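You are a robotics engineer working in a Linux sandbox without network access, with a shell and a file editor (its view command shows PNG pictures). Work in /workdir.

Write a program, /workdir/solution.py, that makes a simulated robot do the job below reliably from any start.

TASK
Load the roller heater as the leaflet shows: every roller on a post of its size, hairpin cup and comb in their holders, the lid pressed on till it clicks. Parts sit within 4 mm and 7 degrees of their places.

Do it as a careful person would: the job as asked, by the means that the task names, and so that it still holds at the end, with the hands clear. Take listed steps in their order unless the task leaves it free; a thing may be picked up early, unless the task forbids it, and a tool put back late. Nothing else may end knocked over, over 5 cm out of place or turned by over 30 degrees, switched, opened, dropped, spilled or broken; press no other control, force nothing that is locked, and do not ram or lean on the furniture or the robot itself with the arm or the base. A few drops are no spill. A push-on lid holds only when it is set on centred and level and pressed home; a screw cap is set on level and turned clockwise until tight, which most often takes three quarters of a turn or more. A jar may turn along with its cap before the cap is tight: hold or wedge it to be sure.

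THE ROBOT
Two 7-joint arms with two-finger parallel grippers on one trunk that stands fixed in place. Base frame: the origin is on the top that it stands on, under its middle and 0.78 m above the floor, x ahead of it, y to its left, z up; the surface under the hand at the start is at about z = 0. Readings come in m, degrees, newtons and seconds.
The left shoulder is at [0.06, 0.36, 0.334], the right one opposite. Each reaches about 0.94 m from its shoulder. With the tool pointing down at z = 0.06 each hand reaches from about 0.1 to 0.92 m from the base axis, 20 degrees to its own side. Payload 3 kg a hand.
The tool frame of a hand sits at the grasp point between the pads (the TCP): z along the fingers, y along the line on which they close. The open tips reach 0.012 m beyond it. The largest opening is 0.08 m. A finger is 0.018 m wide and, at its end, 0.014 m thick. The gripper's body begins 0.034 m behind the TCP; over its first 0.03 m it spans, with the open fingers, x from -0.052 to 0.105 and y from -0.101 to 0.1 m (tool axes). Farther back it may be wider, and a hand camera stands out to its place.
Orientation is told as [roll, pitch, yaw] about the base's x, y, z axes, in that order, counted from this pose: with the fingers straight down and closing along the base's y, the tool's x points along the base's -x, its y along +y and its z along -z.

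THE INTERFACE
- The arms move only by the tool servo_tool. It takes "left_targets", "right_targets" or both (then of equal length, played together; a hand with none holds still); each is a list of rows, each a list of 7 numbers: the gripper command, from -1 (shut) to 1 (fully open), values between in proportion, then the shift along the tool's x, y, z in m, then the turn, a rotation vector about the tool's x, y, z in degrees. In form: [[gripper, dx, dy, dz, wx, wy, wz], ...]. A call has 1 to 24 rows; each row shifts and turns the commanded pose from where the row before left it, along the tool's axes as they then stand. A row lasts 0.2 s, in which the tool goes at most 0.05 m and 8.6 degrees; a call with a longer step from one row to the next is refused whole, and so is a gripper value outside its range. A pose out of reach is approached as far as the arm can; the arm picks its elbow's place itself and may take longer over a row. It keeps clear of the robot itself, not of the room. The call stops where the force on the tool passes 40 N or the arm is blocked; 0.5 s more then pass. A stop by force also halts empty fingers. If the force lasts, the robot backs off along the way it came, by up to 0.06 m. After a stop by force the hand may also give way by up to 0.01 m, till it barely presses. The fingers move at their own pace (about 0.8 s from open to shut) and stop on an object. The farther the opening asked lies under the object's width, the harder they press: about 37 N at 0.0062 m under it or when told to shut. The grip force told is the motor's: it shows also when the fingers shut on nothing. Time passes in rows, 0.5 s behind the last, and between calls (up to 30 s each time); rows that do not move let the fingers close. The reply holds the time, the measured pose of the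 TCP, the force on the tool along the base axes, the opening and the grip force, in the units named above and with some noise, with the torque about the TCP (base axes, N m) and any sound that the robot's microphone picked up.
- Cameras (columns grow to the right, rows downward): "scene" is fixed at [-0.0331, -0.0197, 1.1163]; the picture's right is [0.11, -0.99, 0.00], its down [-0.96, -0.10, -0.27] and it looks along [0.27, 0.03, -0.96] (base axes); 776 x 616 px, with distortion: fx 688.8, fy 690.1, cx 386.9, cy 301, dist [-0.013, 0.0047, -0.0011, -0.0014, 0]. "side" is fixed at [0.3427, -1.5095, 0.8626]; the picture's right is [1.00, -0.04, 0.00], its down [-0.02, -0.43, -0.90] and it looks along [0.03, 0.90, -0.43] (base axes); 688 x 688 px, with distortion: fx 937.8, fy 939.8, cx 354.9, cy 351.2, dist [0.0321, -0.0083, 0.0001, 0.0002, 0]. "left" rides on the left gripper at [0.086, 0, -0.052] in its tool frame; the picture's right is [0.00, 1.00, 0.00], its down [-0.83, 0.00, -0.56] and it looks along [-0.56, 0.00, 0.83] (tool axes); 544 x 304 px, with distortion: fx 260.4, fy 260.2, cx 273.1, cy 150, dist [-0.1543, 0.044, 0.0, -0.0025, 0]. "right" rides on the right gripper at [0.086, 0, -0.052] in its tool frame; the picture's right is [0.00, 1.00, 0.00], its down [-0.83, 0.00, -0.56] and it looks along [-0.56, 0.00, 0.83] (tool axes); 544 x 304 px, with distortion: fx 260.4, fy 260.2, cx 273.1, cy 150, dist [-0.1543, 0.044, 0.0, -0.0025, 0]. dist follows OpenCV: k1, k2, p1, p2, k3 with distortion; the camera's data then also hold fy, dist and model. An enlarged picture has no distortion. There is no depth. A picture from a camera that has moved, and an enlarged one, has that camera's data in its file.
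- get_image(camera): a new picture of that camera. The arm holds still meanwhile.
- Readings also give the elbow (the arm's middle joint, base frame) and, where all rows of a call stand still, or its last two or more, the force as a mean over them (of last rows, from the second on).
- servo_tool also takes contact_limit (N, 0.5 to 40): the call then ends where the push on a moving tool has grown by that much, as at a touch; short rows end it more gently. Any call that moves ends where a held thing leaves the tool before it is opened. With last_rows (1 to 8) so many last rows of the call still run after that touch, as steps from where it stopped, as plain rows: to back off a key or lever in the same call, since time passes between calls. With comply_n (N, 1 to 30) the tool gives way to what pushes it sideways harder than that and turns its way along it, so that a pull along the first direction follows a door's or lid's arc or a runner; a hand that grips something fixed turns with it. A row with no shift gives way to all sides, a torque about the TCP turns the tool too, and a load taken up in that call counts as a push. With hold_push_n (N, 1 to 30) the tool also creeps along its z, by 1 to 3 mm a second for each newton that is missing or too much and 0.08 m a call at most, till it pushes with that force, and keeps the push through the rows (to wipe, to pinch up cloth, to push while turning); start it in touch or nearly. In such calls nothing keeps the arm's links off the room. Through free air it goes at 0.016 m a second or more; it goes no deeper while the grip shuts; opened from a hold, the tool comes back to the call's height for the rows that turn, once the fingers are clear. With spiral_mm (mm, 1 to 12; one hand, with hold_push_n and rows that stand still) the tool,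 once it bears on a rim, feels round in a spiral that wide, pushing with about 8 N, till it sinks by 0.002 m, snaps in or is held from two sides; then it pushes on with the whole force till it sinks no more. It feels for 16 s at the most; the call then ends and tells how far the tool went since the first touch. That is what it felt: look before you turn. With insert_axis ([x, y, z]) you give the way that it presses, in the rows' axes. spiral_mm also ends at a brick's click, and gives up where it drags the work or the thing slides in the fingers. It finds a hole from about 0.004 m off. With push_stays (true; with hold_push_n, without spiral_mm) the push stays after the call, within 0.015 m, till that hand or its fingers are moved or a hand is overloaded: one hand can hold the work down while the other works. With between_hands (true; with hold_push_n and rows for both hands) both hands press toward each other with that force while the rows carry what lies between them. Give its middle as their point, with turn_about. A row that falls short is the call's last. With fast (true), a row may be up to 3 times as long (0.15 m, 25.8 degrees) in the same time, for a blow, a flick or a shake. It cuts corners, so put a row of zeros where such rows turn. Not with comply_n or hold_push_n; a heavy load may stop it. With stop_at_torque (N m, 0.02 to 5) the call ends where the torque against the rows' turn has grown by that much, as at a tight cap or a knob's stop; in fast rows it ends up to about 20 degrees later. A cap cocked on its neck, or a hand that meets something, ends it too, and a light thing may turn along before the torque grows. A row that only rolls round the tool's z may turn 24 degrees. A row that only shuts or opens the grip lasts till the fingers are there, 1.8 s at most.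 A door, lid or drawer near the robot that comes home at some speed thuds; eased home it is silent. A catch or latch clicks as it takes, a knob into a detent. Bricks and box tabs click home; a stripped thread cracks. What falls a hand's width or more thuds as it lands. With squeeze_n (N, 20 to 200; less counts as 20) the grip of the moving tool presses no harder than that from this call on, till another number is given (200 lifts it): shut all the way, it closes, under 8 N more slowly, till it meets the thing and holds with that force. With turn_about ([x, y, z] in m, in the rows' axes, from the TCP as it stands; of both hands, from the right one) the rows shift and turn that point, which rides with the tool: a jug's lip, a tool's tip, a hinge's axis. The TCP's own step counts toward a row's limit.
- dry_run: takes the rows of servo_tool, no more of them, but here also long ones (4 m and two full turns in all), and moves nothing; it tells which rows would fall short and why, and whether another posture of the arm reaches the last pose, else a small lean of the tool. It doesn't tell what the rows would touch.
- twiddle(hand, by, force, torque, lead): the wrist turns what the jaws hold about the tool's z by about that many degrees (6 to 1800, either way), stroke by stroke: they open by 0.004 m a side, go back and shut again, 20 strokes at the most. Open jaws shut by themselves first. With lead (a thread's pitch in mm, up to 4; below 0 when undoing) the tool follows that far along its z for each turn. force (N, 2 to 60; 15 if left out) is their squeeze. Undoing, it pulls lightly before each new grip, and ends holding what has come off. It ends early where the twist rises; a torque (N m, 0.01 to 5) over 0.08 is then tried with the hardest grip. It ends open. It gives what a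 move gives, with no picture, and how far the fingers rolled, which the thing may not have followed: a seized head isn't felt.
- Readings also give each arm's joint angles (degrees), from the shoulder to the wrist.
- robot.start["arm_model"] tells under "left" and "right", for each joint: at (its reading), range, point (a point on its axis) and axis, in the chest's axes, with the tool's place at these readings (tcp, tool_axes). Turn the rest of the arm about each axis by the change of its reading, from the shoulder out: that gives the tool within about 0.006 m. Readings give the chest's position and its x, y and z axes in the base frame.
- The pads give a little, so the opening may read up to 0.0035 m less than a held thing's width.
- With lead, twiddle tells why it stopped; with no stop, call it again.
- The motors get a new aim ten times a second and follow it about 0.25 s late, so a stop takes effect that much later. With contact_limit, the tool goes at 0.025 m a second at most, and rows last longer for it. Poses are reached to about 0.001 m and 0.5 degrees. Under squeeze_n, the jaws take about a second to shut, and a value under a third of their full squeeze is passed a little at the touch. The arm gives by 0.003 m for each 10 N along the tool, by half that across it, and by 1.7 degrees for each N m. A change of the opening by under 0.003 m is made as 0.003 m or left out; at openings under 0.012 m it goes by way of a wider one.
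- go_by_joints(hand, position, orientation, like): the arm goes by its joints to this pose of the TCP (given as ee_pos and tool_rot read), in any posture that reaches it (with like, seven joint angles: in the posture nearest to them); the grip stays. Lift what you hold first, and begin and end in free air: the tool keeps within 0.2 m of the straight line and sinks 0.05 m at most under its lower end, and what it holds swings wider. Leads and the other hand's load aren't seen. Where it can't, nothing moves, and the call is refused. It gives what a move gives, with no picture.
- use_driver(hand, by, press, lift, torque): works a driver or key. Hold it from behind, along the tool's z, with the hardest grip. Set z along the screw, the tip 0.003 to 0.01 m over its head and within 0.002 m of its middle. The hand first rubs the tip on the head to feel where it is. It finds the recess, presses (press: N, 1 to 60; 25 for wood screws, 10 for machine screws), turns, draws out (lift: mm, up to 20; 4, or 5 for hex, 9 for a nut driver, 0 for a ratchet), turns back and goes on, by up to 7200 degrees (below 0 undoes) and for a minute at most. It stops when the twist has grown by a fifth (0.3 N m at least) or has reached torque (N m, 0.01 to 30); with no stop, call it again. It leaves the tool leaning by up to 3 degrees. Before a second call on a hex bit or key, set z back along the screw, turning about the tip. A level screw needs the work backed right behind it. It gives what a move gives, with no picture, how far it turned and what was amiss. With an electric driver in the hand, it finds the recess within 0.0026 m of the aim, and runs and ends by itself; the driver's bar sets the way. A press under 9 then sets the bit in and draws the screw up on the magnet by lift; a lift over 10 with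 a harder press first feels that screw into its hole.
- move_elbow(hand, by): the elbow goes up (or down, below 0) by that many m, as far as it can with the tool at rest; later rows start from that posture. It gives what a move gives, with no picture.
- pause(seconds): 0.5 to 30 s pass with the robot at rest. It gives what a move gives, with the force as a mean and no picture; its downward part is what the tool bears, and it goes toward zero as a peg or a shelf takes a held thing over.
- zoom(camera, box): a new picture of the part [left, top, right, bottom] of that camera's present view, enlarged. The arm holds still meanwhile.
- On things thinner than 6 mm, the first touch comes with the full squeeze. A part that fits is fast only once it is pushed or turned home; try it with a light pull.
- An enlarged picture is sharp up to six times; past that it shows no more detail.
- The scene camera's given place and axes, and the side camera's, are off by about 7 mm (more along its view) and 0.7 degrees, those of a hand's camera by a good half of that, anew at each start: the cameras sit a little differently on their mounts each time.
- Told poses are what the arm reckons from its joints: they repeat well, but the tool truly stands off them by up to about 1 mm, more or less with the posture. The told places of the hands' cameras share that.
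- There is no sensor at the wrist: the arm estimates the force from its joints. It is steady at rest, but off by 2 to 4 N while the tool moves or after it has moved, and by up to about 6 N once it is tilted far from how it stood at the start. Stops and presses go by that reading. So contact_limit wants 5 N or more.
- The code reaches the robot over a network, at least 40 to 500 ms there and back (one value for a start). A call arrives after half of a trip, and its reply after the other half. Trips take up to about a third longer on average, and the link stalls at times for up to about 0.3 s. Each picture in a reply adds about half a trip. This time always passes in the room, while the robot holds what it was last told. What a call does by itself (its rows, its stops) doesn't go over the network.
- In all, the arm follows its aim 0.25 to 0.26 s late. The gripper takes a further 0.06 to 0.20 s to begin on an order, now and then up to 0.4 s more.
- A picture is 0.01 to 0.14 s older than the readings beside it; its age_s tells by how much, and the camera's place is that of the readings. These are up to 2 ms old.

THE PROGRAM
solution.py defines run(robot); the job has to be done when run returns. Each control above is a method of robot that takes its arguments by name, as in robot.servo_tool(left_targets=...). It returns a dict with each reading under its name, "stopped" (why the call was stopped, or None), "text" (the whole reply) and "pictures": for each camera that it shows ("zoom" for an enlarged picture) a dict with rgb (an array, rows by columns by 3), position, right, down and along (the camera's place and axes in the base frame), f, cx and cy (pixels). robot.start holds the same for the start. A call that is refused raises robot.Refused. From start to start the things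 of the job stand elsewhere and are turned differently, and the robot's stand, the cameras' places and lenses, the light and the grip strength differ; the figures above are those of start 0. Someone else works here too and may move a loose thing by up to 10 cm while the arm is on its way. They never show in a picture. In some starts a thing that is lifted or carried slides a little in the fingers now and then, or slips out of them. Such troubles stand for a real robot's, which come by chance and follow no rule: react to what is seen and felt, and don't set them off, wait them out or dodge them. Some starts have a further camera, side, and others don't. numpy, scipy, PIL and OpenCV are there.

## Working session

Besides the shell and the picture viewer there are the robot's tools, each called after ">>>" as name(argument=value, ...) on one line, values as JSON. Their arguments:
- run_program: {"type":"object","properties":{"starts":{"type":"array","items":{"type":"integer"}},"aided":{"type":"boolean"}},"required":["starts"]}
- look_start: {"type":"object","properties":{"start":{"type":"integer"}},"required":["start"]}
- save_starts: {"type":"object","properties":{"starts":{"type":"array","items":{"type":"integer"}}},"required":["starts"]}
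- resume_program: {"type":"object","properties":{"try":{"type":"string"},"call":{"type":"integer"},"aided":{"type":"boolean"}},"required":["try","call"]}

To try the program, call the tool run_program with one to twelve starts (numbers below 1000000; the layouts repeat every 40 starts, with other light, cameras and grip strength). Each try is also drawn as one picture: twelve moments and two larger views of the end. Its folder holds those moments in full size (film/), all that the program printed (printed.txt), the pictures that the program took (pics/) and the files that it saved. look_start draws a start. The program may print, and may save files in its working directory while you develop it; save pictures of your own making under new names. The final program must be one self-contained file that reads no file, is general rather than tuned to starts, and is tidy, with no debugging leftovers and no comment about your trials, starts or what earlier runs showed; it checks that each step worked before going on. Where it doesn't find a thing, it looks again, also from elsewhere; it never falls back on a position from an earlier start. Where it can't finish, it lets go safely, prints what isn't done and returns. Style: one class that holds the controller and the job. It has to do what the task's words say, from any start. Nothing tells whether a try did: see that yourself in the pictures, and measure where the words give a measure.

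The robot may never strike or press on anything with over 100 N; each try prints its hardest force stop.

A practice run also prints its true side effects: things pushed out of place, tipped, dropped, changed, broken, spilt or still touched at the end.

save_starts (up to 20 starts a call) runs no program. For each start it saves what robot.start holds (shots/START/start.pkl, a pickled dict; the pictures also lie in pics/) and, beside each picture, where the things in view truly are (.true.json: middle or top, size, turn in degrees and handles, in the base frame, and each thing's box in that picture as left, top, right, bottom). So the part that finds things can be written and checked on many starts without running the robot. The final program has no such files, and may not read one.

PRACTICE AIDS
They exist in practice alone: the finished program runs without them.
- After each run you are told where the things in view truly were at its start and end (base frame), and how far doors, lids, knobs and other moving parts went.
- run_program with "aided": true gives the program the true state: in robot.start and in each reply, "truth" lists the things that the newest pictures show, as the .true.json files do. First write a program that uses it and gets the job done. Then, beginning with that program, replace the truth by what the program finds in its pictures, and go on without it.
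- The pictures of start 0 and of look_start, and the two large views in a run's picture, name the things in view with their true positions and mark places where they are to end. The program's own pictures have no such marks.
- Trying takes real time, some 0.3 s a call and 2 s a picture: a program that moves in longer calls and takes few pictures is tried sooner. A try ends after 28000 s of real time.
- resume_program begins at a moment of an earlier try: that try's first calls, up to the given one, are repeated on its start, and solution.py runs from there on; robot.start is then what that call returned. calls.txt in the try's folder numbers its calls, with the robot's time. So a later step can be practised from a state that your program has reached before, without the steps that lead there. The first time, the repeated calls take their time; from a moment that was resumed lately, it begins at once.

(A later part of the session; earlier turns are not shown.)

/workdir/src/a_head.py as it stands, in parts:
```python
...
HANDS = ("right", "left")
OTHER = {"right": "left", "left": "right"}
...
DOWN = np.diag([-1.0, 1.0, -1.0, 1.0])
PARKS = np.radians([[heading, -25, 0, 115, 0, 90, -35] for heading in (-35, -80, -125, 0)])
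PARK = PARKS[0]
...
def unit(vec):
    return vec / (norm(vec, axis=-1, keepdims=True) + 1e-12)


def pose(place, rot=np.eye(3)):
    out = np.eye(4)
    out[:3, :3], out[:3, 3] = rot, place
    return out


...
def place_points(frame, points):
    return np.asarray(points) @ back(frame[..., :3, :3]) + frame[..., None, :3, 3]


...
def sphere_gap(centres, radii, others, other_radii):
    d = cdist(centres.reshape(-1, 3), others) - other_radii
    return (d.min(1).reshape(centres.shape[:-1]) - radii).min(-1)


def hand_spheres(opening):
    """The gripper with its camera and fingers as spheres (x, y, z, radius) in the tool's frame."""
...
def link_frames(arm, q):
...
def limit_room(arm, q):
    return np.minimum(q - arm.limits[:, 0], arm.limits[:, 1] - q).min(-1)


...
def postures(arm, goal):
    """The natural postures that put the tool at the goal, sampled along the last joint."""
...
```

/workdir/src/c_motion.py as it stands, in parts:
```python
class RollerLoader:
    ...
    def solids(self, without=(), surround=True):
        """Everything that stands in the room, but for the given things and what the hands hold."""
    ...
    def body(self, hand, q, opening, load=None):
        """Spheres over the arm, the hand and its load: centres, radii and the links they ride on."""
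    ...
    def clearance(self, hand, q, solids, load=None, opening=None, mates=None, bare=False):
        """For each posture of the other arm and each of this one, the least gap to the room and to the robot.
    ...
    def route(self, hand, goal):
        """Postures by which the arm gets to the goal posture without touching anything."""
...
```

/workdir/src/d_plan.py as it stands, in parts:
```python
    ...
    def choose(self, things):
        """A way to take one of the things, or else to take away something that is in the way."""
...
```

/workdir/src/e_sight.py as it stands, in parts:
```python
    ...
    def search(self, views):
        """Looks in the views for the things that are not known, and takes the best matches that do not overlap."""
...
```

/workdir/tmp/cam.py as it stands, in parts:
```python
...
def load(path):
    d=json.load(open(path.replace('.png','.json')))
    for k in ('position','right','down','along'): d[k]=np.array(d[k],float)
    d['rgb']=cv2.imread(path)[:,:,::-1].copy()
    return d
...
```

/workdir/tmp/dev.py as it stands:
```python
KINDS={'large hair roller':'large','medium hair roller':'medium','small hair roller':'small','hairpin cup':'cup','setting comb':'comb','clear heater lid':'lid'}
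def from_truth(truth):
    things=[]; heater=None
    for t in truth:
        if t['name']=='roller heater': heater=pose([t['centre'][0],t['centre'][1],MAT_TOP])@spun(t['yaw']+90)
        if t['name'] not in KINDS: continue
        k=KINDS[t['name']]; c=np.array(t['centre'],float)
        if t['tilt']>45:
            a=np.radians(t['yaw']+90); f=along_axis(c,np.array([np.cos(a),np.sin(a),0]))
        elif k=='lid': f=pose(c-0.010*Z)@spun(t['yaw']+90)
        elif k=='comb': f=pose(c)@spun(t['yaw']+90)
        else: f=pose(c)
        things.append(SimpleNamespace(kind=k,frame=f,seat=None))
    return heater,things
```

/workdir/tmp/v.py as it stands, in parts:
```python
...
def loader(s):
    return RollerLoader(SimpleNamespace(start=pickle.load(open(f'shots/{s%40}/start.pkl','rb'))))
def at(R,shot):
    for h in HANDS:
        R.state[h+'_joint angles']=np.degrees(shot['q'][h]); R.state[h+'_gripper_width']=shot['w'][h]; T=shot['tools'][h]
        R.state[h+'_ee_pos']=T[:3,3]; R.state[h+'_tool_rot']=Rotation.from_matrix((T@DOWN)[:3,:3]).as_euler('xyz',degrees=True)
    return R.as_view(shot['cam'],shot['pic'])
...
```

View /workdir/shots/22/pics/000_scene.png

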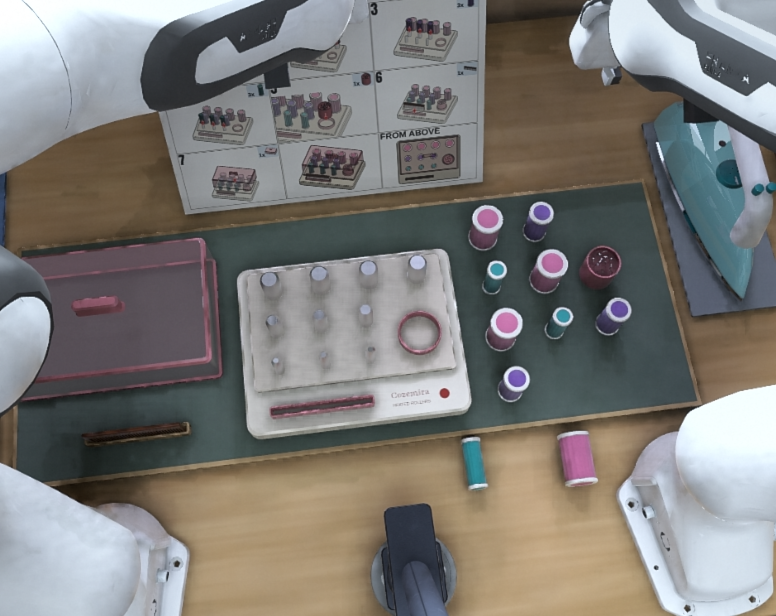

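```bash
cd /workdir; cat > tmp/g3.py <<'E'
exec(open('tmp/v.py').read())
R=loader(22); S=pickle.load(open('runs/015_start22/shots.pkl','rb')); sh=S[118]; at(R,sh)
R.heater,R.mat,R.things=sh['heater'],sh['mat'],[SimpleNamespace(**t) for t in sh['things']]
comb=[t for t in R.things if t.kind=='comb'][0]
p=R.choose([comb]); print(p.hand,p.cost,np.degrees(p.mate),np.degrees(p.q),p.room)
def T(p,r): return pose(p,Rotation.from_euler('xyz',r,degrees=True).as_matrix())@DOWN
A=R.arms['left']; print(A.points,A.axes,np.degrees(A.q0)); print(R.arms['right'].axes)
def hull(A,q,which):
    F=link_frames(A,q); sh=A.points[0].copy(); sh[2]=.334; a2=A.axes[1]*np.sign(A.axes[1][1])
    if which==1: return place_points(F[1],np.linspace(sh-.16*Z,sh-.075*a2,8))
    return place_points(F[2],np.linspace(sh+.075*a2,sh+.16*unit(A.points[2]-sh),8))
for tool in (T([0.2267,0.2651,0.1621],[1.8,36.2,-87.7]),T([0.2625,0.2598,0.1782],[5.3,36.1,-82.2]),p.above):
    b=hand_spheres(.02); c=place_points(tool,b[:,:3])
    for m in PARKS:
        print(np.degrees(m[0]),[round(1000*sphere_gap(c,b[:,3],hull(A,m,w),np.full(8,.055))) for w in (1,2)],end=' | ')
    print()
E
OMP_NUM_THREADS=1 python tmp/g3.py; grep -E "^  #|Setback" runs/015_start22/log.txt | tail -32 | cut -c1-260
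```

```text
right 11.222009073786444 [-35. -25.   0. 115.   0.  90. -35.] [ 57.7   27.88  26.23 122.23  54.98  -5.73 111.28] 0.030059385360697796
[[0.06 0.36 0.33]
 [0.06 0.36 0.33]
 [0.1  0.34 0.65]
 [0.17 0.3  0.64]
 [0.49 0.13 0.5 ]
 [0.49 0.13 0.5 ]
 [0.57 0.08 0.39]] [[ 0.    0.   -1.  ]
 [ 0.39  0.92  0.  ]
 [-0.12  0.05 -0.99]
 [ 0.48  0.88 -0.01]
 [-0.73  0.41  0.54]
 [ 0.49  0.87  0.  ]
 [ 0.   -0.    1.  ]] [ 23.02   7.73   5.75 115.28  -0.94  57.07  29.23]
[[ 0.    0.    1.  ]
 [-0.05  1.    0.  ]
 [-0.4  -0.02  0.92]
 [-0.11  0.99 -0.03]
 [ 0.85  0.08 -0.53]
 [-0.09  1.    0.  ]
 [-0.    0.   -1.  ]]
-35.0 [48, 176] | -80.0 [49, 168] | -125.00000000000001 [74, 131] | 0.0 [54, 150] | 
-35.0 [71, 199] | -80.0 [68, 189] | -125.00000000000001 [102, 155] | 0.0 [83, 170] | 
-35.0 [38, 166] | -80.0 [40, 158] | -125.00000000000001 [62, 120] | 0.0 [43, 141] | 
  #363 servo l {} t=665.2 p=[0.3546, -0.2988, 0.1546] rot=[0.2, 0.1, -108.9] F=[-0.9, -0.6, -1.0] T=[-0.14, -0.12, -0.04] w=0.045 g=20.3 stop=None []
  #366 servo l {} t=669.8 p=[0.2869, -0.0465, 0.1634] rot=[0.1, 0.2, -59.9] F=[-1.1, -1.3, -1.3] T=[-0.09, -0.18, -0.03] w=0.045 g=19.9 stop=None []
  #367 servo l {'contact_limit': 7} t=672.9 p=[0.287, -0.0464, 0.1056] rot=[0.1, 0.2, -59.9] F=[-2.2, -0.3, 0.7] T=[-0.06, -0.34, 0.13] w=0.045 g=19.5 stop=None []
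  #368 servo l {'contact_limit': 7} t=675.1 p=[0.287, -0.0465, 0.0856] rot=[0.1, 0.2, -59.9] F=[-0.6, -1.1, 3.1] T=[-0.02, -0.17, 0.08] w=0.045 g=20.3 stop=stopped in row 5 (left hand): the force on the tool changed by as much as was asked; the commanded pose 
  #369 servo l {} t=676.8 p=[0.287, -0.0465, 0.0856] rot=[0.1, 0.2, -59.9] F=[-0.8, -1.0, 2.6] T=[-0.01, -0.17, 0.1] w=0.051 g=0.1 stop=None []
  #370 servo l {} t=678.3 p=[0.287, -0.046, 0.1359] rot=[0.1, 0.1, -59.9] F=[-2.0, 0.7, -1.5] T=[-0.18, -0.3, -0.04] w=0.051 g=0.1 stop=None []
  #378 servo r {} t=692.4 p=[0.3986, -0.5973, 0.5307] rot=[-0.1, 0.1, -0.1] F=[-0.1, -1.7, -0.1] T=[-0.02, -0.23, -0.11] w=0.0306 g=0.1 stop=None []
  #383 servo r {} t=701.3 p=[0.3552, 0.3435, 0.1475] rot=[-0.1, 0.1, 90.0] F=[1.0, -0.8, -0.4] T=[-0.1, 0.05, 0.02] w=0.0306 g=0.0 stop=None []
  #385 servo r {} t=703.0 p=[0.3556, 0.3434, 0.1338] rot=[-0.1, 0.1, 90.0] F=[-0.3, -0.2, -0.6] T=[-0.13, -0.14, -0.05] w=0.0306 g=0.0 stop=None []
  #386 servo r {'contact_limit': 10} t=705.6 p=[0.3558, 0.3429, 0.1095] rot=[-0.1, 0.1, 90.0] F=[1.1, -0.6, -1.3] T=[-0.02, 0.07, 0.02] w=0.0306 g=0.0 stop=None []
  #387 servo r {'squeeze_n': 40} t=707.1 p=[0.3556, 0.3429, 0.1093] rot=[-0.1, 0.1, 90.0] F=[0.8, -0.7, -1.6] T=[0.06, -0.04, 0.02] w=0.0138 g=19.9 stop=None []
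  #388 servo r {} t=708.4 p=[0.3553, 0.3429, 0.1386] rot=[-0.1, 0.1, 90.0] F=[0.7, -0.9, -1.8] T=[-0.08, 0.0, -0.16] w=0.0138 g=20.4 stop=None []
  #390 servo r {} t=711.5 p=[0.4168, 0.352, 0.1242] rot=[-0.2, 0.0, 89.5] F=[0.6, -0.9, -1.4] T=[-0.06, -0.08, -0.01] w=0.0138 g=19.9 stop=None []
  #391 servo r {'contact_limit': 6} t=713.4 p=[0.4171, 0.3516, 0.1095] rot=[-0.1, 0.1, 89.5] F=[0.9, -0.3, -2.0] T=[-0.15, -0.03, 0.05] w=0.0138 g=20.0 stop=stopped in row 4 (right hand): the force on the tool changed by as much as was asked; the commanded pos
  #392 servo r {} t=714.7 p=[0.417, 0.3517, 0.1096] rot=[-0.1, 0.1, 89.6] F=[0.7, -0.2, -0.5] T=[-0.17, -0.05, 0.02] w=0.0258 g=0.0 stop=None []
  #393 servo r {} t=716.3 p=[0.417, 0.3518, 0.1595] rot=[-0.1, 0.1, 89.5] F=[1.5, 0.4, 0.2] T=[-0.14, 0.06, -0.09] w=0.0258 g=0.0 stop=None []
  #400 servo r {} t=728.0 p=[0.3986, -0.5965, 0.53] rot=[0.0, 0.1, 0.0] F=[1.7, 0.4, -0.1] T=[-0.15, 0.15, 0.03] w=0.021 g=0.1 stop=None []
  #405 servo r {} t=739.3 p=[0.2625, 0.2598, 0.1782] rot=[5.3, 36.1, -82.2] F=[1.6, 0.0, -0.7] T=[0.06, -0.04, 0.06] w=0.021 g=0.1 stop=stopped in row 2 (left hand): the arm was blocked (arm near the other arm); the commanded pose is now the measured one []
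Setback: the right hand ended 57 mm from its goal (stopped in row 2 (left hand): the arm was blocked (arm near the other arm); the commanded pose is now the measured one)
  #416 servo r {} t=761.6 p=[0.2267, 0.2651, 0.1621] rot=[1.8, 36.2, -87.7] F=[1.7, -1.9, 0.2] T=[0.26, 0.1, 0.04] w=0.021 g=0.1 stop=None []
Setback: the right hand ended 18 mm from its goal (None)
  #427 servo r {} t=785.0 p=[0.2271, 0.2655, 0.1626] rot=[1.6, 36.0, -87.8] F=[1.2, -2.2, 0.6] T=[0.13, 0.05, 0.01] w=0.021 g=0.0 stop=None []
Setback: the right hand ended 18 mm from its goal (None)
  #438 servo r {} t=805.6 p=[0.2487, 0.2621, 0.1723] rot=[4.0, 36.2, -84.5] F=[2.7, -0.1, -1.6] T=[0.06, 0.15, 0.15] w=0.021 g=0.0 stop=stopped in row 3 (left hand): the arm was blocked (arm near the other arm); the commanded pose is now the measured one []
Setback: the right hand ended 42 mm from its goal (stopped in row 3 (left hand): the arm was blocked (arm near the other arm); the commanded pose is now the measured one)
  #449 servo r {} t=827.9 p=[0.2322, 0.2643, 0.1648] rot=[2.2, 36.2, -86.9] F=[2.3, 0.4, -1.1] T=[0.05, 0.14, 0.12] w=0.021 g=0.0 stop=None []
Setback: the right hand ended 24 mm from its goal (None)
  #460 servo r {} t=850.3 p=[0.2271, 0.2656, 0.1626] rot=[1.6, 36.1, -87.9] F=[2.5, -1.2, -1.5] T=[0.16, 0.24, 0.13] w=0.021 g=0.0 stop=None []
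Setback: the right hand ended 18 mm from its goal (None)
Setback: no clear way for the right arm
Setback: no clear way for the right arm
Setback: no clear way for the right arm
```

```bash
cd /workdir; cat > tmp/g4.py <<'E'
exec(open('tmp/v.py').read())
import re
def T(p,r): return pose(p,Rotation.from_euler('xyz',r,degrees=True).as_matrix())@DOWN
rows=[]
for f in sorted(glob.glob('runs/*/log.txt'))+sorted(glob.glob('runs/*/printed.txt')):
    s=int(f.split('start')[1].split('/')[0]); R=loader(s)
    for l in open(f):
        m=re.search(r'servo (\w) .* p=(\[.*?\]) rot=(\[.*?\]).* w=([\d.]+).*stop=(.{0,60})',l)
        if not m: continue
        h='left' if m[1]=='l' else 'right'; tool=T(eval(m[2]),eval(m[3])); b=hand_spheres(float(m[4])); c=place_points(tool,b[:,:3])
        o,orad,ol=R.body(OTHER[h],PARK,.04); d=(cdist(c,o)-b[:,3:]-orad); k=d[:,ol==1].min(1).argmin()
        rows.append((round(1000*d[:,ol==1].min()),round(1000*d[:,(ol==0)&(orad<.07)].min()),round(1000*d[:,(ol==0)&(orad>.07)].min()),b[k,:3].round(3).tolist(),f[5:16],h,m[2],m[3],m[5][:30]))
for key in (0,1,2):
    for r in sorted(rows,key=lambda r:r[key])[:16]: print(r)
    print()
E
OMP_NUM_THREADS=1 python tmp/g4.py
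```

```text
(26, 34, 63, [0.0, -0.062, -0.122], '010_start7/', 'left', '[0.1942, -0.2978, 0.1137]', '[0.0, 0.1, -119.9]', 'None []')
(29, 68, 133, [0.0, -0.062, -0.122], '010_start7/', 'left', '[0.2597, -0.2485, 0.1699]', '[0.1, 0.2, -74.8]', 'None []')
(30, 67, 133, [0.0, -0.062, -0.122], '013_start17', 'left', '[0.2596, -0.2482, 0.1694]', '[0.0, 0.1, -60.2]', 'None []')
(30, 67, 133, [0.0, -0.062, -0.122], '010_start32', 'left', '[0.2597, -0.2486, 0.1697]', '[0.0, 0.0, -60.0]', 'None []')
(31, 67, 133, [0.0, -0.062, -0.122], '012_start17', 'left', '[0.2597, -0.2491, 0.1697]', '[-0.2, 0.0, -59.9]', 'None []')
(41, 85, 148, [0.0, -0.062, -0.122], '012_start21', 'left', '[0.2659, -0.3332, 0.1796]', '[0.1, 0.0, -135.0]', 'None []')
(46, 42, 84, [0.0, 0.074, -0.076], '015_start22', 'left', '[0.1629, -0.2227, 0.1499]', '[0.0, -11.8, 178.5]', 'None []')
(50, 74, 126, [0.0, -0.062, -0.122], '013_start21', 'left', '[0.146, -0.1926, 0.1614]', '[-0.1, 0.0, -105.0]', 'None []')
(51, 54, 82, [-0.041, -0.008, -0.073], '015_start22', 'left', '[0.1076, -0.2191, 0.1485]', '[-1.5, -17.7, -92.0]', 'None []')
(53, 80, 110, [0.0, -0.062, -0.122], '010_start7/', 'left', '[0.1873, -0.1615, 0.1273]', '[0.1, -0.1, -10.1]', 'None []')
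(54, 99, 155, [0.0, -0.062, -0.122], '013_start21', 'left', '[0.2829, -0.2984, 0.1697]', '[-0.1, 0.0, -120.1]', 'None []')
(54, 99, 155, [0.0, -0.062, -0.122], '015_start22', 'left', '[0.2826, -0.299, 0.1706]', '[0.0, -0.1, -120.0]', 'None []')
(59, 86, 124, [0.0, -0.062, -0.122], '013_start21', 'left', '[0.2671, -0.334, 0.1358]', '[0.1, 0.0, -135.1]', 'None []')
(59, 85, 124, [0.0, -0.062, -0.122], '012_start21', 'left', '[0.2665, -0.3334, 0.1358]', '[0.1, 0.0, -135.0]', 'None []')
(60, 103, 145, [0.0, -0.062, -0.122], '012_start17', 'left', '[0.1535, -0.1659, 0.1617]', '[-0.1, 0.1, -90.0]', 'None []')
(61, 103, 145, [0.0, -0.062, -0.122], '013_start17', 'left', '[0.1526, -0.1656, 0.1609]', '[0.1, 0.0, -90.2]', 'None []')

(26, 34, 63, [0.0, -0.062, -0.122], '010_start7/', 'left', '[0.1942, -0.2978, 0.1137]', '[0.0, 0.1, -119.9]', 'None []')
(46, 42, 84, [0.0, 0.074, -0.076], '015_start22', 'left', '[0.1629, -0.2227, 0.1499]', '[0.0, -11.8, 178.5]', 'None []')
(145, 51, 56, [0.0, 0.074, -0.076], '015_start5/', 'right', '[0.2594, 0.4369, 0.0715]', '[0.0, -12.2, 90.3]', 'None []')
(133, 52, 63, [0.0, 0.074, -0.076], '015_start5/', 'right', '[0.2594, 0.4364, 0.0864]', '[0.0, -12.2, 90.3]', 'None []')
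(85, 52, 110, [0.0, 0.074, -0.076], '015_start5/', 'right', '[0.259, 0.4368, 0.1552]', '[0.1, -12.2, 90.3]', 'None []')
(114, 53, 50, [0.0, -0.062, -0.122], '013_start21', 'left', '[0.1925, -0.3913, 0.0998]', '[0.0, -36.2, -165.1]', 'None []')
(123, 53, 44, [0.0, -0.062, -0.122], '013_start21', 'left', '[0.1918, -0.3925, 0.0854]', '[0.0, -36.2, -165.0]', 'None []')
(85, 53, 112, [0.0, 0.074, -0.076], '015_start5/', 'right', '[0.2604, 0.4363, 0.1567]', '[-0.2, -11.7, 89.8]', 'None []')
(167, 53, 45, [0.0, 0.074, -0.076], '015_start5/', 'right', '[0.26, 0.4369, 0.0458]', '[0.0, -12.2, 90.3]', 'None []')
(167, 53, 45, [0.0, 0.074, -0.076], '015_start5/', 'right', '[0.2597, 0.4369, 0.0458]', '[0.0, -12.2, 90.3]', 'None []')
(51, 54, 82, [-0.041, -0.008, -0.073], '015_start22', 'left', '[0.1076, -0.2191, 0.1485]', '[-1.5, -17.7, -92.0]', 'None []')
(67, 55, 92, [0.0, -0.074, -0.076], '013_start21', 'left', '[0.1918, -0.3918, 0.1702]', '[0.0, -36.2, -165.0]', 'None []')
(115, 55, 47, [0.0, -0.062, -0.122], '015_start22', 'left', '[0.1106, -0.2201, 0.0631]', '[-1.9, -18.0, -91.4]', 'None []')
(148, 55, 43, [0.0, -0.062, -0.122], '015_start22', 'left', '[0.1112, -0.2196, 0.0229]', '[-1.6, -17.7, -92.0]', 'None []')
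(148, 55, 42, [0.0, -0.062, -0.122], '015_start22', 'left', '[0.1078, -0.2191, 0.0233]', '[-1.7, -17.7, -92.1]', 'None []')
(127, 56, 46, [0.0, -0.062, -0.122], '015_start22', 'left', '[0.111, -0.2195, 0.0483]', '[-1.8, -18.0, -91.9]', 'None []')

(142, 60, 39, [0.0, -0.062, -0.122], '013_start21', 'left', '[0.1923, -0.3919, 0.0599]', '[0.0, -36.2, -165.0]', 'None []')
(142, 61, 41, [0.0, -0.062, -0.122], '013_start21', 'left', '[0.1923, -0.3918, 0.0599]', '[0.0, -36.2, -165.0]', 'None []')
(148, 55, 42, [0.0, -0.062, -0.122], '015_start22', 'left', '[0.1078, -0.2191, 0.0233]', '[-1.7, -17.7, -92.1]', 'None []')
(148, 55, 43, [0.0, -0.062, -0.122], '015_start22', 'left', '[0.1112, -0.2196, 0.0229]', '[-1.6, -17.7, -92.0]', 'None []')
(123, 53, 44, [0.0, -0.062, -0.122], '013_start21', 'left', '[0.1918, -0.3925, 0.0854]', '[0.0, -36.2, -165.0]', 'None []')
(147, 56, 44, [0.0, -0.062, -0.122], '015_start22', 'left', '[0.1112, -0.2193, 0.0244]', '[-1.4, -17.9, -91.9]', 'None []')
(167, 53, 45, [0.0, 0.074, -0.076], '015_start5/', 'right', '[0.26, 0.4369, 0.0458]', '[0.0, -12.2, 90.3]', 'None []')
(167, 53, 45, [0.0, 0.074, -0.076], '015_start5/', 'right', '[0.2597, 0.4369, 0.0458]', '[0.0, -12.2, 90.3]', 'None []')
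(127, 56, 46, [0.0, -0.062, -0.122], '015_start22', 'left', '[0.111, -0.2195, 0.0483]', '[-1.8, -18.0, -91.9]', 'None []')
(146, 58, 46, [0.0, -0.062, -0.122], '015_start22', 'left', '[0.1167, -0.2187, 0.0239]', '[-1.2, -17.7, -91.4]', 'None []')
(115, 55, 47, [0.0, -0.062, -0.122], '015_start22', 'left', '[0.1106, -0.2201, 0.0631]', '[-1.9, -18.0, -91.4]', 'None []')
(126, 59, 47, [0.0, -0.062, -0.122], '015_start22', 'left', '[0.1176, -0.219, 0.0485]', '[-1.7, -17.9, -91.0]', 'None []')
(146, 59, 47, [0.0, -0.062, -0.122], '015_start22', 'left', '[0.1173, -0.2186, 0.0243]', '[-1.4, -17.9, -91.0]', 'None []')
(113, 58, 48, [0.0, -0.062, -0.122], '015_start22', 'left', '[0.117, -0.2195, 0.0651]', '[-1.7, -18.0, -91.5]', 'None []')
(114, 53, 50, [0.0, -0.062, -0.122], '013_start21', 'left', '[0.1925, -0.3913, 0.0998]', '[0.0, -36.2, -165.1]', 'None []')
(168, 66, 54, [0.0, 0.074, -0.076], '015_start5/', 'left', '[0.1823, -0.2095, 0.0211]', '[-0.3, -1.9, -173.3]', 'None []')
```

```bash
cd /workdir; cat > tmp/g4.py <<'E'
exec(open('tmp/v.py').read())
import re
def T(p,r): return pose(p,Rotation.from_euler('xyz',r,degrees=True).as_matrix())@DOWN
def hull(A,q,side):
    F=link_frames(A,q); sh=A.points[0].copy(); a2=A.axes[1]*np.sign(A.axes[1][1])
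    return place_points(F[1],np.linspace(sh-.16*Z,sh+side*.075*a2,8))
rows=[]
for f in sorted(glob.glob('runs/01[345]*/log.txt'))+sorted(glob.glob('runs/01[023]*/printed.txt')):
    s=int(f.split('start')[1].split('/')[0]); R=loader(s)
    for l in open(f):
        m=re.search(r'servo (\w) .* p=(\[.*?\]) rot=(\[.*?\]).* w=([\d.]+).*stop=(.{0,60})',l)
        if not m: continue
        h='left' if m[1]=='l' else 'right'; tool=T(eval(m[2]),eval(m[3])); b=hand_spheres(float(m[4])); b=b[b[:,2]>-.12]; c=place_points(tool,b[:,:3])
        g=[round(1000*sphere_gap(c,b[:,3],hull(R.arms[OTHER[h]],PARK,sd),np.full(8,.055))) for sd in (-1,1)]
        rows.append((min(g),g,f[5:16],h,m[2],m[3],m[5][:30]))
for h in HANDS:
    for r in sorted([r for r in rows if r[3]==h],key=lambda r:r[0])[:16]: print(r)
    print()
E
OMP_NUM_THREADS=1 python tmp/g4.py
```

```text
(48, [48, 76], '015_start22', 'right', '[0.2267, 0.2651, 0.1621]', '[1.8, 36.2, -87.7]', 'None []')
(48, [48, 76], '015_start22', 'right', '[0.2271, 0.2655, 0.1626]', '[1.6, 36.0, -87.8]', 'None []')
(48, [48, 75], '015_start22', 'right', '[0.2271, 0.2656, 0.1626]', '[1.6, 36.1, -87.9]', 'None []')
(52, [52, 80], '015_start22', 'right', '[0.2322, 0.2643, 0.1648]', '[2.2, 36.2, -86.9]', 'None []')
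(55, [55, 59], '015_start5/', 'right', '[0.259, 0.4368, 0.1552]', '[0.1, -12.2, 90.3]', 'None []')
(56, [56, 60], '015_start5/', 'right', '[0.2604, 0.4363, 0.1567]', '[-0.2, -11.7, 89.8]', 'None []')
(57, [57, 57], '015_start5/', 'right', '[0.2594, 0.4364, 0.0864]', '[0.0, -12.2, 90.3]', 'None []')
(59, [59, 59], '015_start5/', 'right', '[0.2594, 0.4369, 0.0715]', '[0.0, -12.2, 90.3]', 'None []')
(61, [61, 94], '015_start22', 'right', '[0.2487, 0.2621, 0.1723]', '[4.0, 36.2, -84.5]', 'stopped in row 3 (left hand): ')
(67, [67, 67], '015_start5/', 'right', '[0.26, 0.4369, 0.0458]', '[0.0, -12.2, 90.3]', 'None []')
(67, [67, 67], '015_start5/', 'right', '[0.2597, 0.4369, 0.0458]', '[0.0, -12.2, 90.3]', 'None []')
(70, [70, 102], '015_start5/', 'right', '[0.111, 0.1062, 0.1449]', '[-0.1, -12.3, 3.5]', 'None []')
(70, [70, 102], '015_start5/', 'right', '[0.1114, 0.1063, 0.1451]', '[-0.1, -12.2, 3.5]', 'None []')
(71, [71, 107], '015_start22', 'right', '[0.2625, 0.2598, 0.1782]', '[5.3, 36.1, -82.2]', 'stopped in row 2 (left hand): ')
(81, [81, 131], '015_start5/', 'right', '[0.2591, 0.2022, 0.1709]', '[0.0, -12.0, 90.2]', 'None []')
(90, [90, 121], '015_start5/', 'right', '[0.1819, 0.1103, 0.1261]', '[-0.3, 15.6, -176.5]', 'None []')

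(21, [39, 21], '010_start7/', 'left', '[0.1942, -0.2978, 0.1137]', '[0.0, 0.1, -119.9]', 'None []')
(22, [47, 22], '015_start22', 'left', '[0.1629, -0.2227, 0.1499]', '[0.0, -11.8, 178.5]', 'None []')
(30, [66, 30], '015_start22', 'left', '[0.1076, -0.2191, 0.1485]', '[-1.5, -17.7, -92.0]', 'None []')
(34, [79, 34], '013_start17', 'left', '[0.2596, -0.2482, 0.1694]', '[0.0, 0.1, -60.2]', 'None []')
(34, [79, 34], '010_start32', 'left', '[0.2597, -0.2486, 0.1697]', '[0.0, 0.0, -60.0]', 'None []')
(34, [79, 34], '010_start7/', 'left', '[0.2597, -0.2485, 0.1699]', '[0.1, 0.2, -74.8]', 'None []')
(34, [79, 34], '012_start17', 'left', '[0.2597, -0.2491, 0.1697]', '[-0.2, 0.0, -59.9]', 'None []')
(38, [64, 38], '015_start22', 'left', '[0.117, -0.2199, 0.133]', '[-1.4, -17.7, -91.3]', 'None []')
(41, [86, 41], '013_start21', 'left', '[0.146, -0.1926, 0.1614]', '[-0.1, 0.0, -105.0]', 'None []')
(48, [73, 48], '015_start5/', 'left', '[0.1826, -0.2093, 0.131]', '[-0.3, -1.9, -173.3]', 'None []')
(49, [101, 49], '012_start21', 'left', '[0.2659, -0.3332, 0.1796]', '[0.1, 0.0, -135.0]', 'None []')
(52, [60, 52], '013_start21', 'left', '[0.1918, -0.3918, 0.1702]', '[0.0, -36.2, -165.0]', 'None []')
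(59, [71, 59], '010_start32', 'left', '[0.2595, -0.2494, 0.1001]', '[0.0, -0.1, -60.0]', 'None []')
(59, [85, 59], '010_start7/', 'left', '[0.1873, -0.1615, 0.1273]', '[0.1, -0.1, -10.1]', 'None []')
(60, [73, 60], '013_start17', 'left', '[0.2608, -0.2487, 0.1006]', '[0.1, 0.1, -60.2]', 'None []')
(60, [73, 60], '012_start17', 'left', '[0.2601, -0.2482, 0.1005]', '[-0.2, -0.1, -59.7]', 'None []')
```

View /workdir/runs/015_start22/film.png

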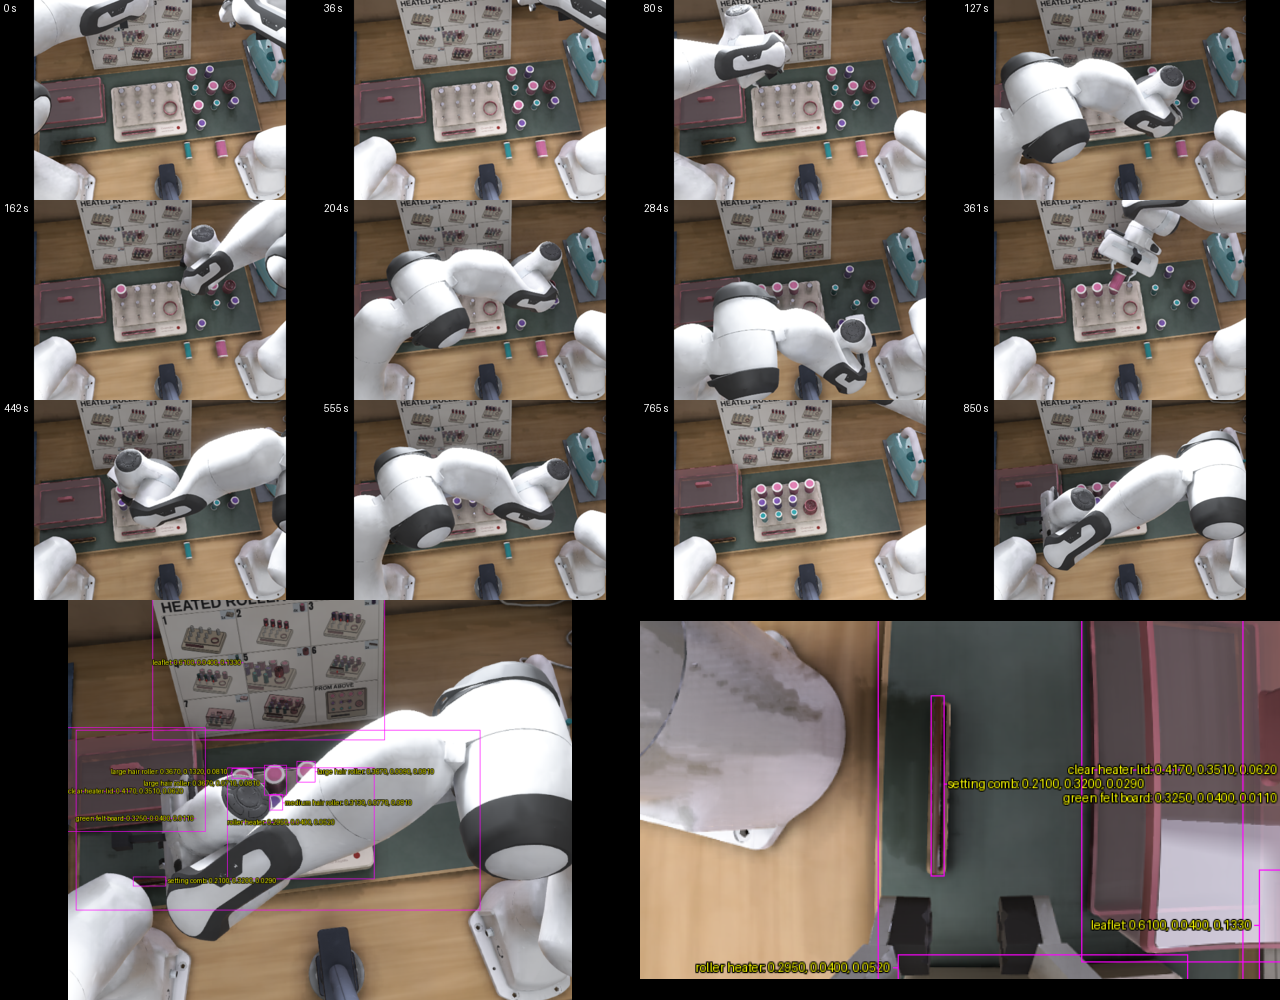

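```bash
cd /workdir; tail -8 runs/015_start22/calls.txt | cut -c1-400; cat > tmp/g5.py <<'E'
exec(open('tmp/v.py').read())
R=loader(22); S=pickle.load(open('runs/015_start22/shots.pkl','rb')); sh=S[-1]; at(R,sh)
R.heater,R.mat,R.things=sh['heater'],sh['mat'],[SimpleNamespace(**t) for t in sh['things']]
def T(p,r): return pose(p,Rotation.from_euler('xyz',r,degrees=True).as_matrix())@DOWN
A=R.arms['right']; print(np.degrees(A.limits).T)
q=postures(A,T([0.2271, 0.2656, 0.1626],[1.6, 36.1, -87.9])); R.opening['right']=.021
for x in q[::3]:
    R.state['right_joint angles']=np.degrees(x)
    try: r=len(R.route('right',PARK))
    except Setback as e: r=e
    print(np.degrees(x).round(),R.clearance('right',x[None],R.solids()),limit_room(A,x),r)
E
OMP_NUM_THREADS=1 python tmp/g5.py
```

```text
453 836.1 s zoom
454 836.6 s zoom
455 837.2 s zoom
456 842.2 s go_by_joints
457 844.5 s go_by_joints
458 846.4 s go_by_joints
459 848.0 s go_by_joints
460 850.3 s servo_tool
[[-164.  -99. -164.    6. -164.  -33. -209.]
 [ 164.   99.  164.  174.  164.  179.  119.]]
[  45.   29.   25.  126.  -30.   -6. -177.] [[0.04]] 0.46351854070892007 2
[  42.   30.   26.  123.  -48.   -5. -162.] [[0.04]] 0.4874114830312376 2
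[  35.   33.   32.  120.  -66.   -1. -147.] [[0.04]] 0.5515049543752447 2
[ 80.  25.   2. 118.  79.   4.  92.] [[0.03]] 0.46823364739945506 1
[ 58.  27.  25. 122.  57.  -4. 107.] [[0.04]] 0.20705841184986307 1
```

```bash
cd /workdir; grep -nE "^  #|Setback|SEAT|TAKE" runs/015_start5/log.txt | grep -B14 -A3 "8 mm from" | cut -c1-250; echo; grep -nE "^  #|Setback|SEAT|TAKE" runs/015_start5/log.txt | grep -B9 -A3 "slipped" | cut -c1-330; grep -n Setback runs/015_start5/log.txt | head; cat runs/015_start5/printed.txt | tail -30 | cut -c1-300
```

```text
346:  #435 servo l {} t=759.5 p=[0.4635, 0.4267, 0.148] rot=[0.1, -0.3, 90.0] F=[0.4, 1.5, 0.1] T=[-0.17, 0.08, 0.17] w=0.0298 g=0.0 stop=None []
349:  #437 servo l {} t=761.0 p=[0.4636, 0.4267, 0.1337] rot=[0.0, -0.3, 90.1] F=[1.0, 2.7, 1.6] T=[-0.35, 0.18, 0.15] w=0.0298 g=0.0 stop=None []
350:  #438 servo l {'contact_limit': 10} t=762.8 p=[0.4639, 0.4264, 0.1094] rot=[0.0, -0.3, 90.0] F=[1.4, 2.4, 1.5] T=[-0.26, 0.18, 0.07] w=0.0298 g=0.1 stop=None []
351:  #439 servo l {'squeeze_n': 40} t=764.2 p=[0.4637, 0.4264, 0.1093] rot=[0.0, -0.3, 90.0] F=[0.8, 2.7, 2.3] T=[-0.57, 0.05, 0.02] w=0.0138 g=37.0 stop=None []
352:  #440 servo l {} t=766.0 p=[0.4633, 0.4266, 0.22] rot=[0.0, -0.3, 90.0] F=[0.2, 2.4, -2.1] T=[-0.24, 0.13, -0.14] w=0.0138 g=37.2 stop=None []
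353:SEAT left 0 0 0.7 0.019
356:  #444 servo l {} t=775.0 p=[0.3668, 0.1403, 0.2279] rot=[0.0, -0.2, -89.8] F=[0.5, 2.1, -2.7] T=[-0.12, 0.16, 0.04] w=0.0138 g=37.2 stop=None []
357:  #445 servo l {'contact_limit': 7} t=776.0 p=[0.3666, 0.1392, 0.2251] rot=[0.0, -0.2, -89.9] F=[-0.1, 1.6, -1.3] T=[-0.07, 0.1, 0.05] w=0.0138 g=36.8 stop=None []
358:  #446 servo l {'contact_limit': 7} t=780.5 p=[0.3671, 0.1395, 0.1445] rot=[0.0, -0.2, -89.9] F=[0.4, 1.5, -0.8] T=[-0.29, 0.07, 0.01] w=0.0138 g=37.0 stop=stopped in row 18 (left hand): the force on the tool changed by as much as was asked; the 
359:  #447 servo l {'hold_push_n': 12} t=782.7 p=[0.3672, 0.1391, 0.1443] rot=[0.0, -0.2, -89.8] F=[-3.5, 2.9, 8.0] T=[-0.12, 0.01, 0.01] w=0.0138 g=37.0 stop=None []
360:  #448 servo l {'hold_push_n': 18} t=784.8 p=[0.3673, 0.139, 0.1441] rot=[-0.1, -0.1, -89.8] F=[-4.7, 5.2, 15.8] T=[-0.13, 0.16, 0.03] w=0.0138 g=36.5 stop=None []
361:  #449 servo l {'hold_push_n': 24} t=787.0 p=[0.3668, 0.1397, 0.1432] rot=[0.1, -0.2, -89.9] F=[-7.7, 6.2, 22.0] T=[0.15, -0.11, 0.13] w=0.0138 g=37.0 stop=None ['heard: snap']
362:  #450 servo l {} t=789.1 p=[0.3668, 0.1397, 0.1431] rot=[0.0, -0.2, -89.9] F=[-0.3, 0.9, 0.0] T=[-0.09, -0.11, 0.05] w=0.0198 g=0.0 stop=None []
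363:  #451 servo l {} t=790.3 p=[0.3664, 0.1392, 0.1848] rot=[0.1, -0.3, -89.9] F=[0.1, 2.0, 0.5] T=[-0.09, -0.04, -0.12] w=0.0198 g=0.1 stop=None []
364:Setback: the left hand ended 8 mm from its goal (None)
388:TAKE small [ 0.4603 -0.4086  0.031 ]  right 6.5 0.0465 
389:  #511 servo r {} t=903.9 p=[0.3981, -0.597, 0.5305] rot=[0.1, -0.1, -0.2] F=[0.2, -0.3, 0.7] T=[0.49, -0.06, 0.04] w=0.0413 g=0.0 stop=None []
390:Setback: the right arm has no room where it is to go

214:  #275 servo l {} t=499.9 p=[0.3989, 0.5969, 0.5302] rot=[-0.1, 0.1, -0.3] F=[2.3, 1.2, 1.2] T=[0.01, 0.31, -0.04] w=0.041 g=0.1 stop=None []
217:  #281 servo l {} t=513.4 p=[0.3169, -0.2888, 0.0992] rot=[0.0, 0.0, -90.0] F=[1.2, 1.0, 2.8] T=[0.0, 0.11, 0.09] w=0.041 g=0.1 stop=None []
220:  #283 servo l {} t=515.0 p=[0.3174, -0.2896, 0.0846] rot=[0.0, -0.1, -90.0] F=[-0.4, 1.6, 1.2] T=[-0.17, 0.1, 0.1] w=0.041 g=0.2 stop=None []
221:  #284 servo l {'contact_limit': 10} t=516.9 p=[0.3174, -0.2898, 0.06] rot=[0.0, -0.1, -90.0] F=[2.0, 1.2, 0.1] T=[-0.02, 0.24, 0.09] w=0.041 g=0.1 stop=None []
222:  #285 servo l {'squeeze_n': 40} t=518.2 p=[0.3173, -0.2897, 0.0597] rot=[0.0, -0.1, -90.0] F=[1.4, 1.1, 0.1] T=[-0.03, 0.14, 0.1] w=0.0247 g=37.3 stop=None []
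223:  #286 servo l {} t=519.7 p=[0.3171, -0.2894, 0.1343] rot=[0.0, 0.0, -90.0] F=[1.2, 1.6, 0.7] T=[-0.14, 0.19, 0.08] w=0.0 g=21.3 stop=stopped in row 4 (left hand): the held thing left the tool; the commanded pose is now the measured one []
224:Setback: the left hand ended 35 mm from its goal (stopped in row 4 (left hand): the held thing left the tool; the commanded pose is now the measured one)
225:  #287 servo l {} t=520.9 p=[0.3168, -0.2893, 0.1791] rot=[0.0, -0.1, -90.0] F=[-0.1, 2.9, -0.4] T=[-0.32, 0.05, -0.02] w=0.0 g=21.7 stop=None []
226:SEAT left 2 0 2.5 0.0099
227:Setback: the small part slipped out of the left hand
229:TAKE small [ 0.3173 -0.288   0.0396]  left 2.7 0.0118 
230:  #295 servo l {} t=534.7 p=[0.3981, 0.5972, 0.5308] rot=[-0.1, -0.1, 0.0] F=[0.0, -0.3, 1.2] T=[0.15, -0.05, 0.05] w=0.0406 g=0.0 stop=None []
233:  #301 servo l {} t=546.9 p=[0.3176, -0.2877, 0.0995] rot=[-0.2, 0.0, -14.8] F=[0.1, 3.3, 1.4] T=[-0.24, 0.09, 0.06] w=0.0406 g=0.2 stop=None []
22:Setback: the large part is not as it was
224:Setback: the left hand ended 35 mm from its goal (stopped in row 4 (left hand): the held thing left the tool; the commanded pose is now the measured one)
227:Setback: the small part slipped out of the left hand
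364:Setback: the left hand ended 8 mm from its goal (None)
390:Setback: the right arm has no room where it is to go
414:Setback: the small part is not where it was
431:Setback: the right arm has no room where it is to go
453:Setback: the right arm has no room where it is to go
456:Setback: the right arm has no room where it is to go
459:Setback: the right arm has no room where it is to go
Setback: the large part is not as it was
Setback: the left hand ended 35 mm from its goal (stopped in row 4 (left hand): the held thing left the tool; the commanded pose is now the measured one)
Setback: the small part slipped out of the left hand
Setback: the left hand ended 8 mm from its goal (None)
Setback: the right arm has no room where it is to go
Setback: the small part is not where it was
Setback: the right arm has no room where it is to go
Setback: the right arm has no room where it is to go
Setback: the right arm has no room where it is to go
Setback: the right arm has no room where it is to go
Setback: the right arm has no room where it is to go
Setback: the right arm has no room where it is to go
Not loaded: medium (1), small (3)
```

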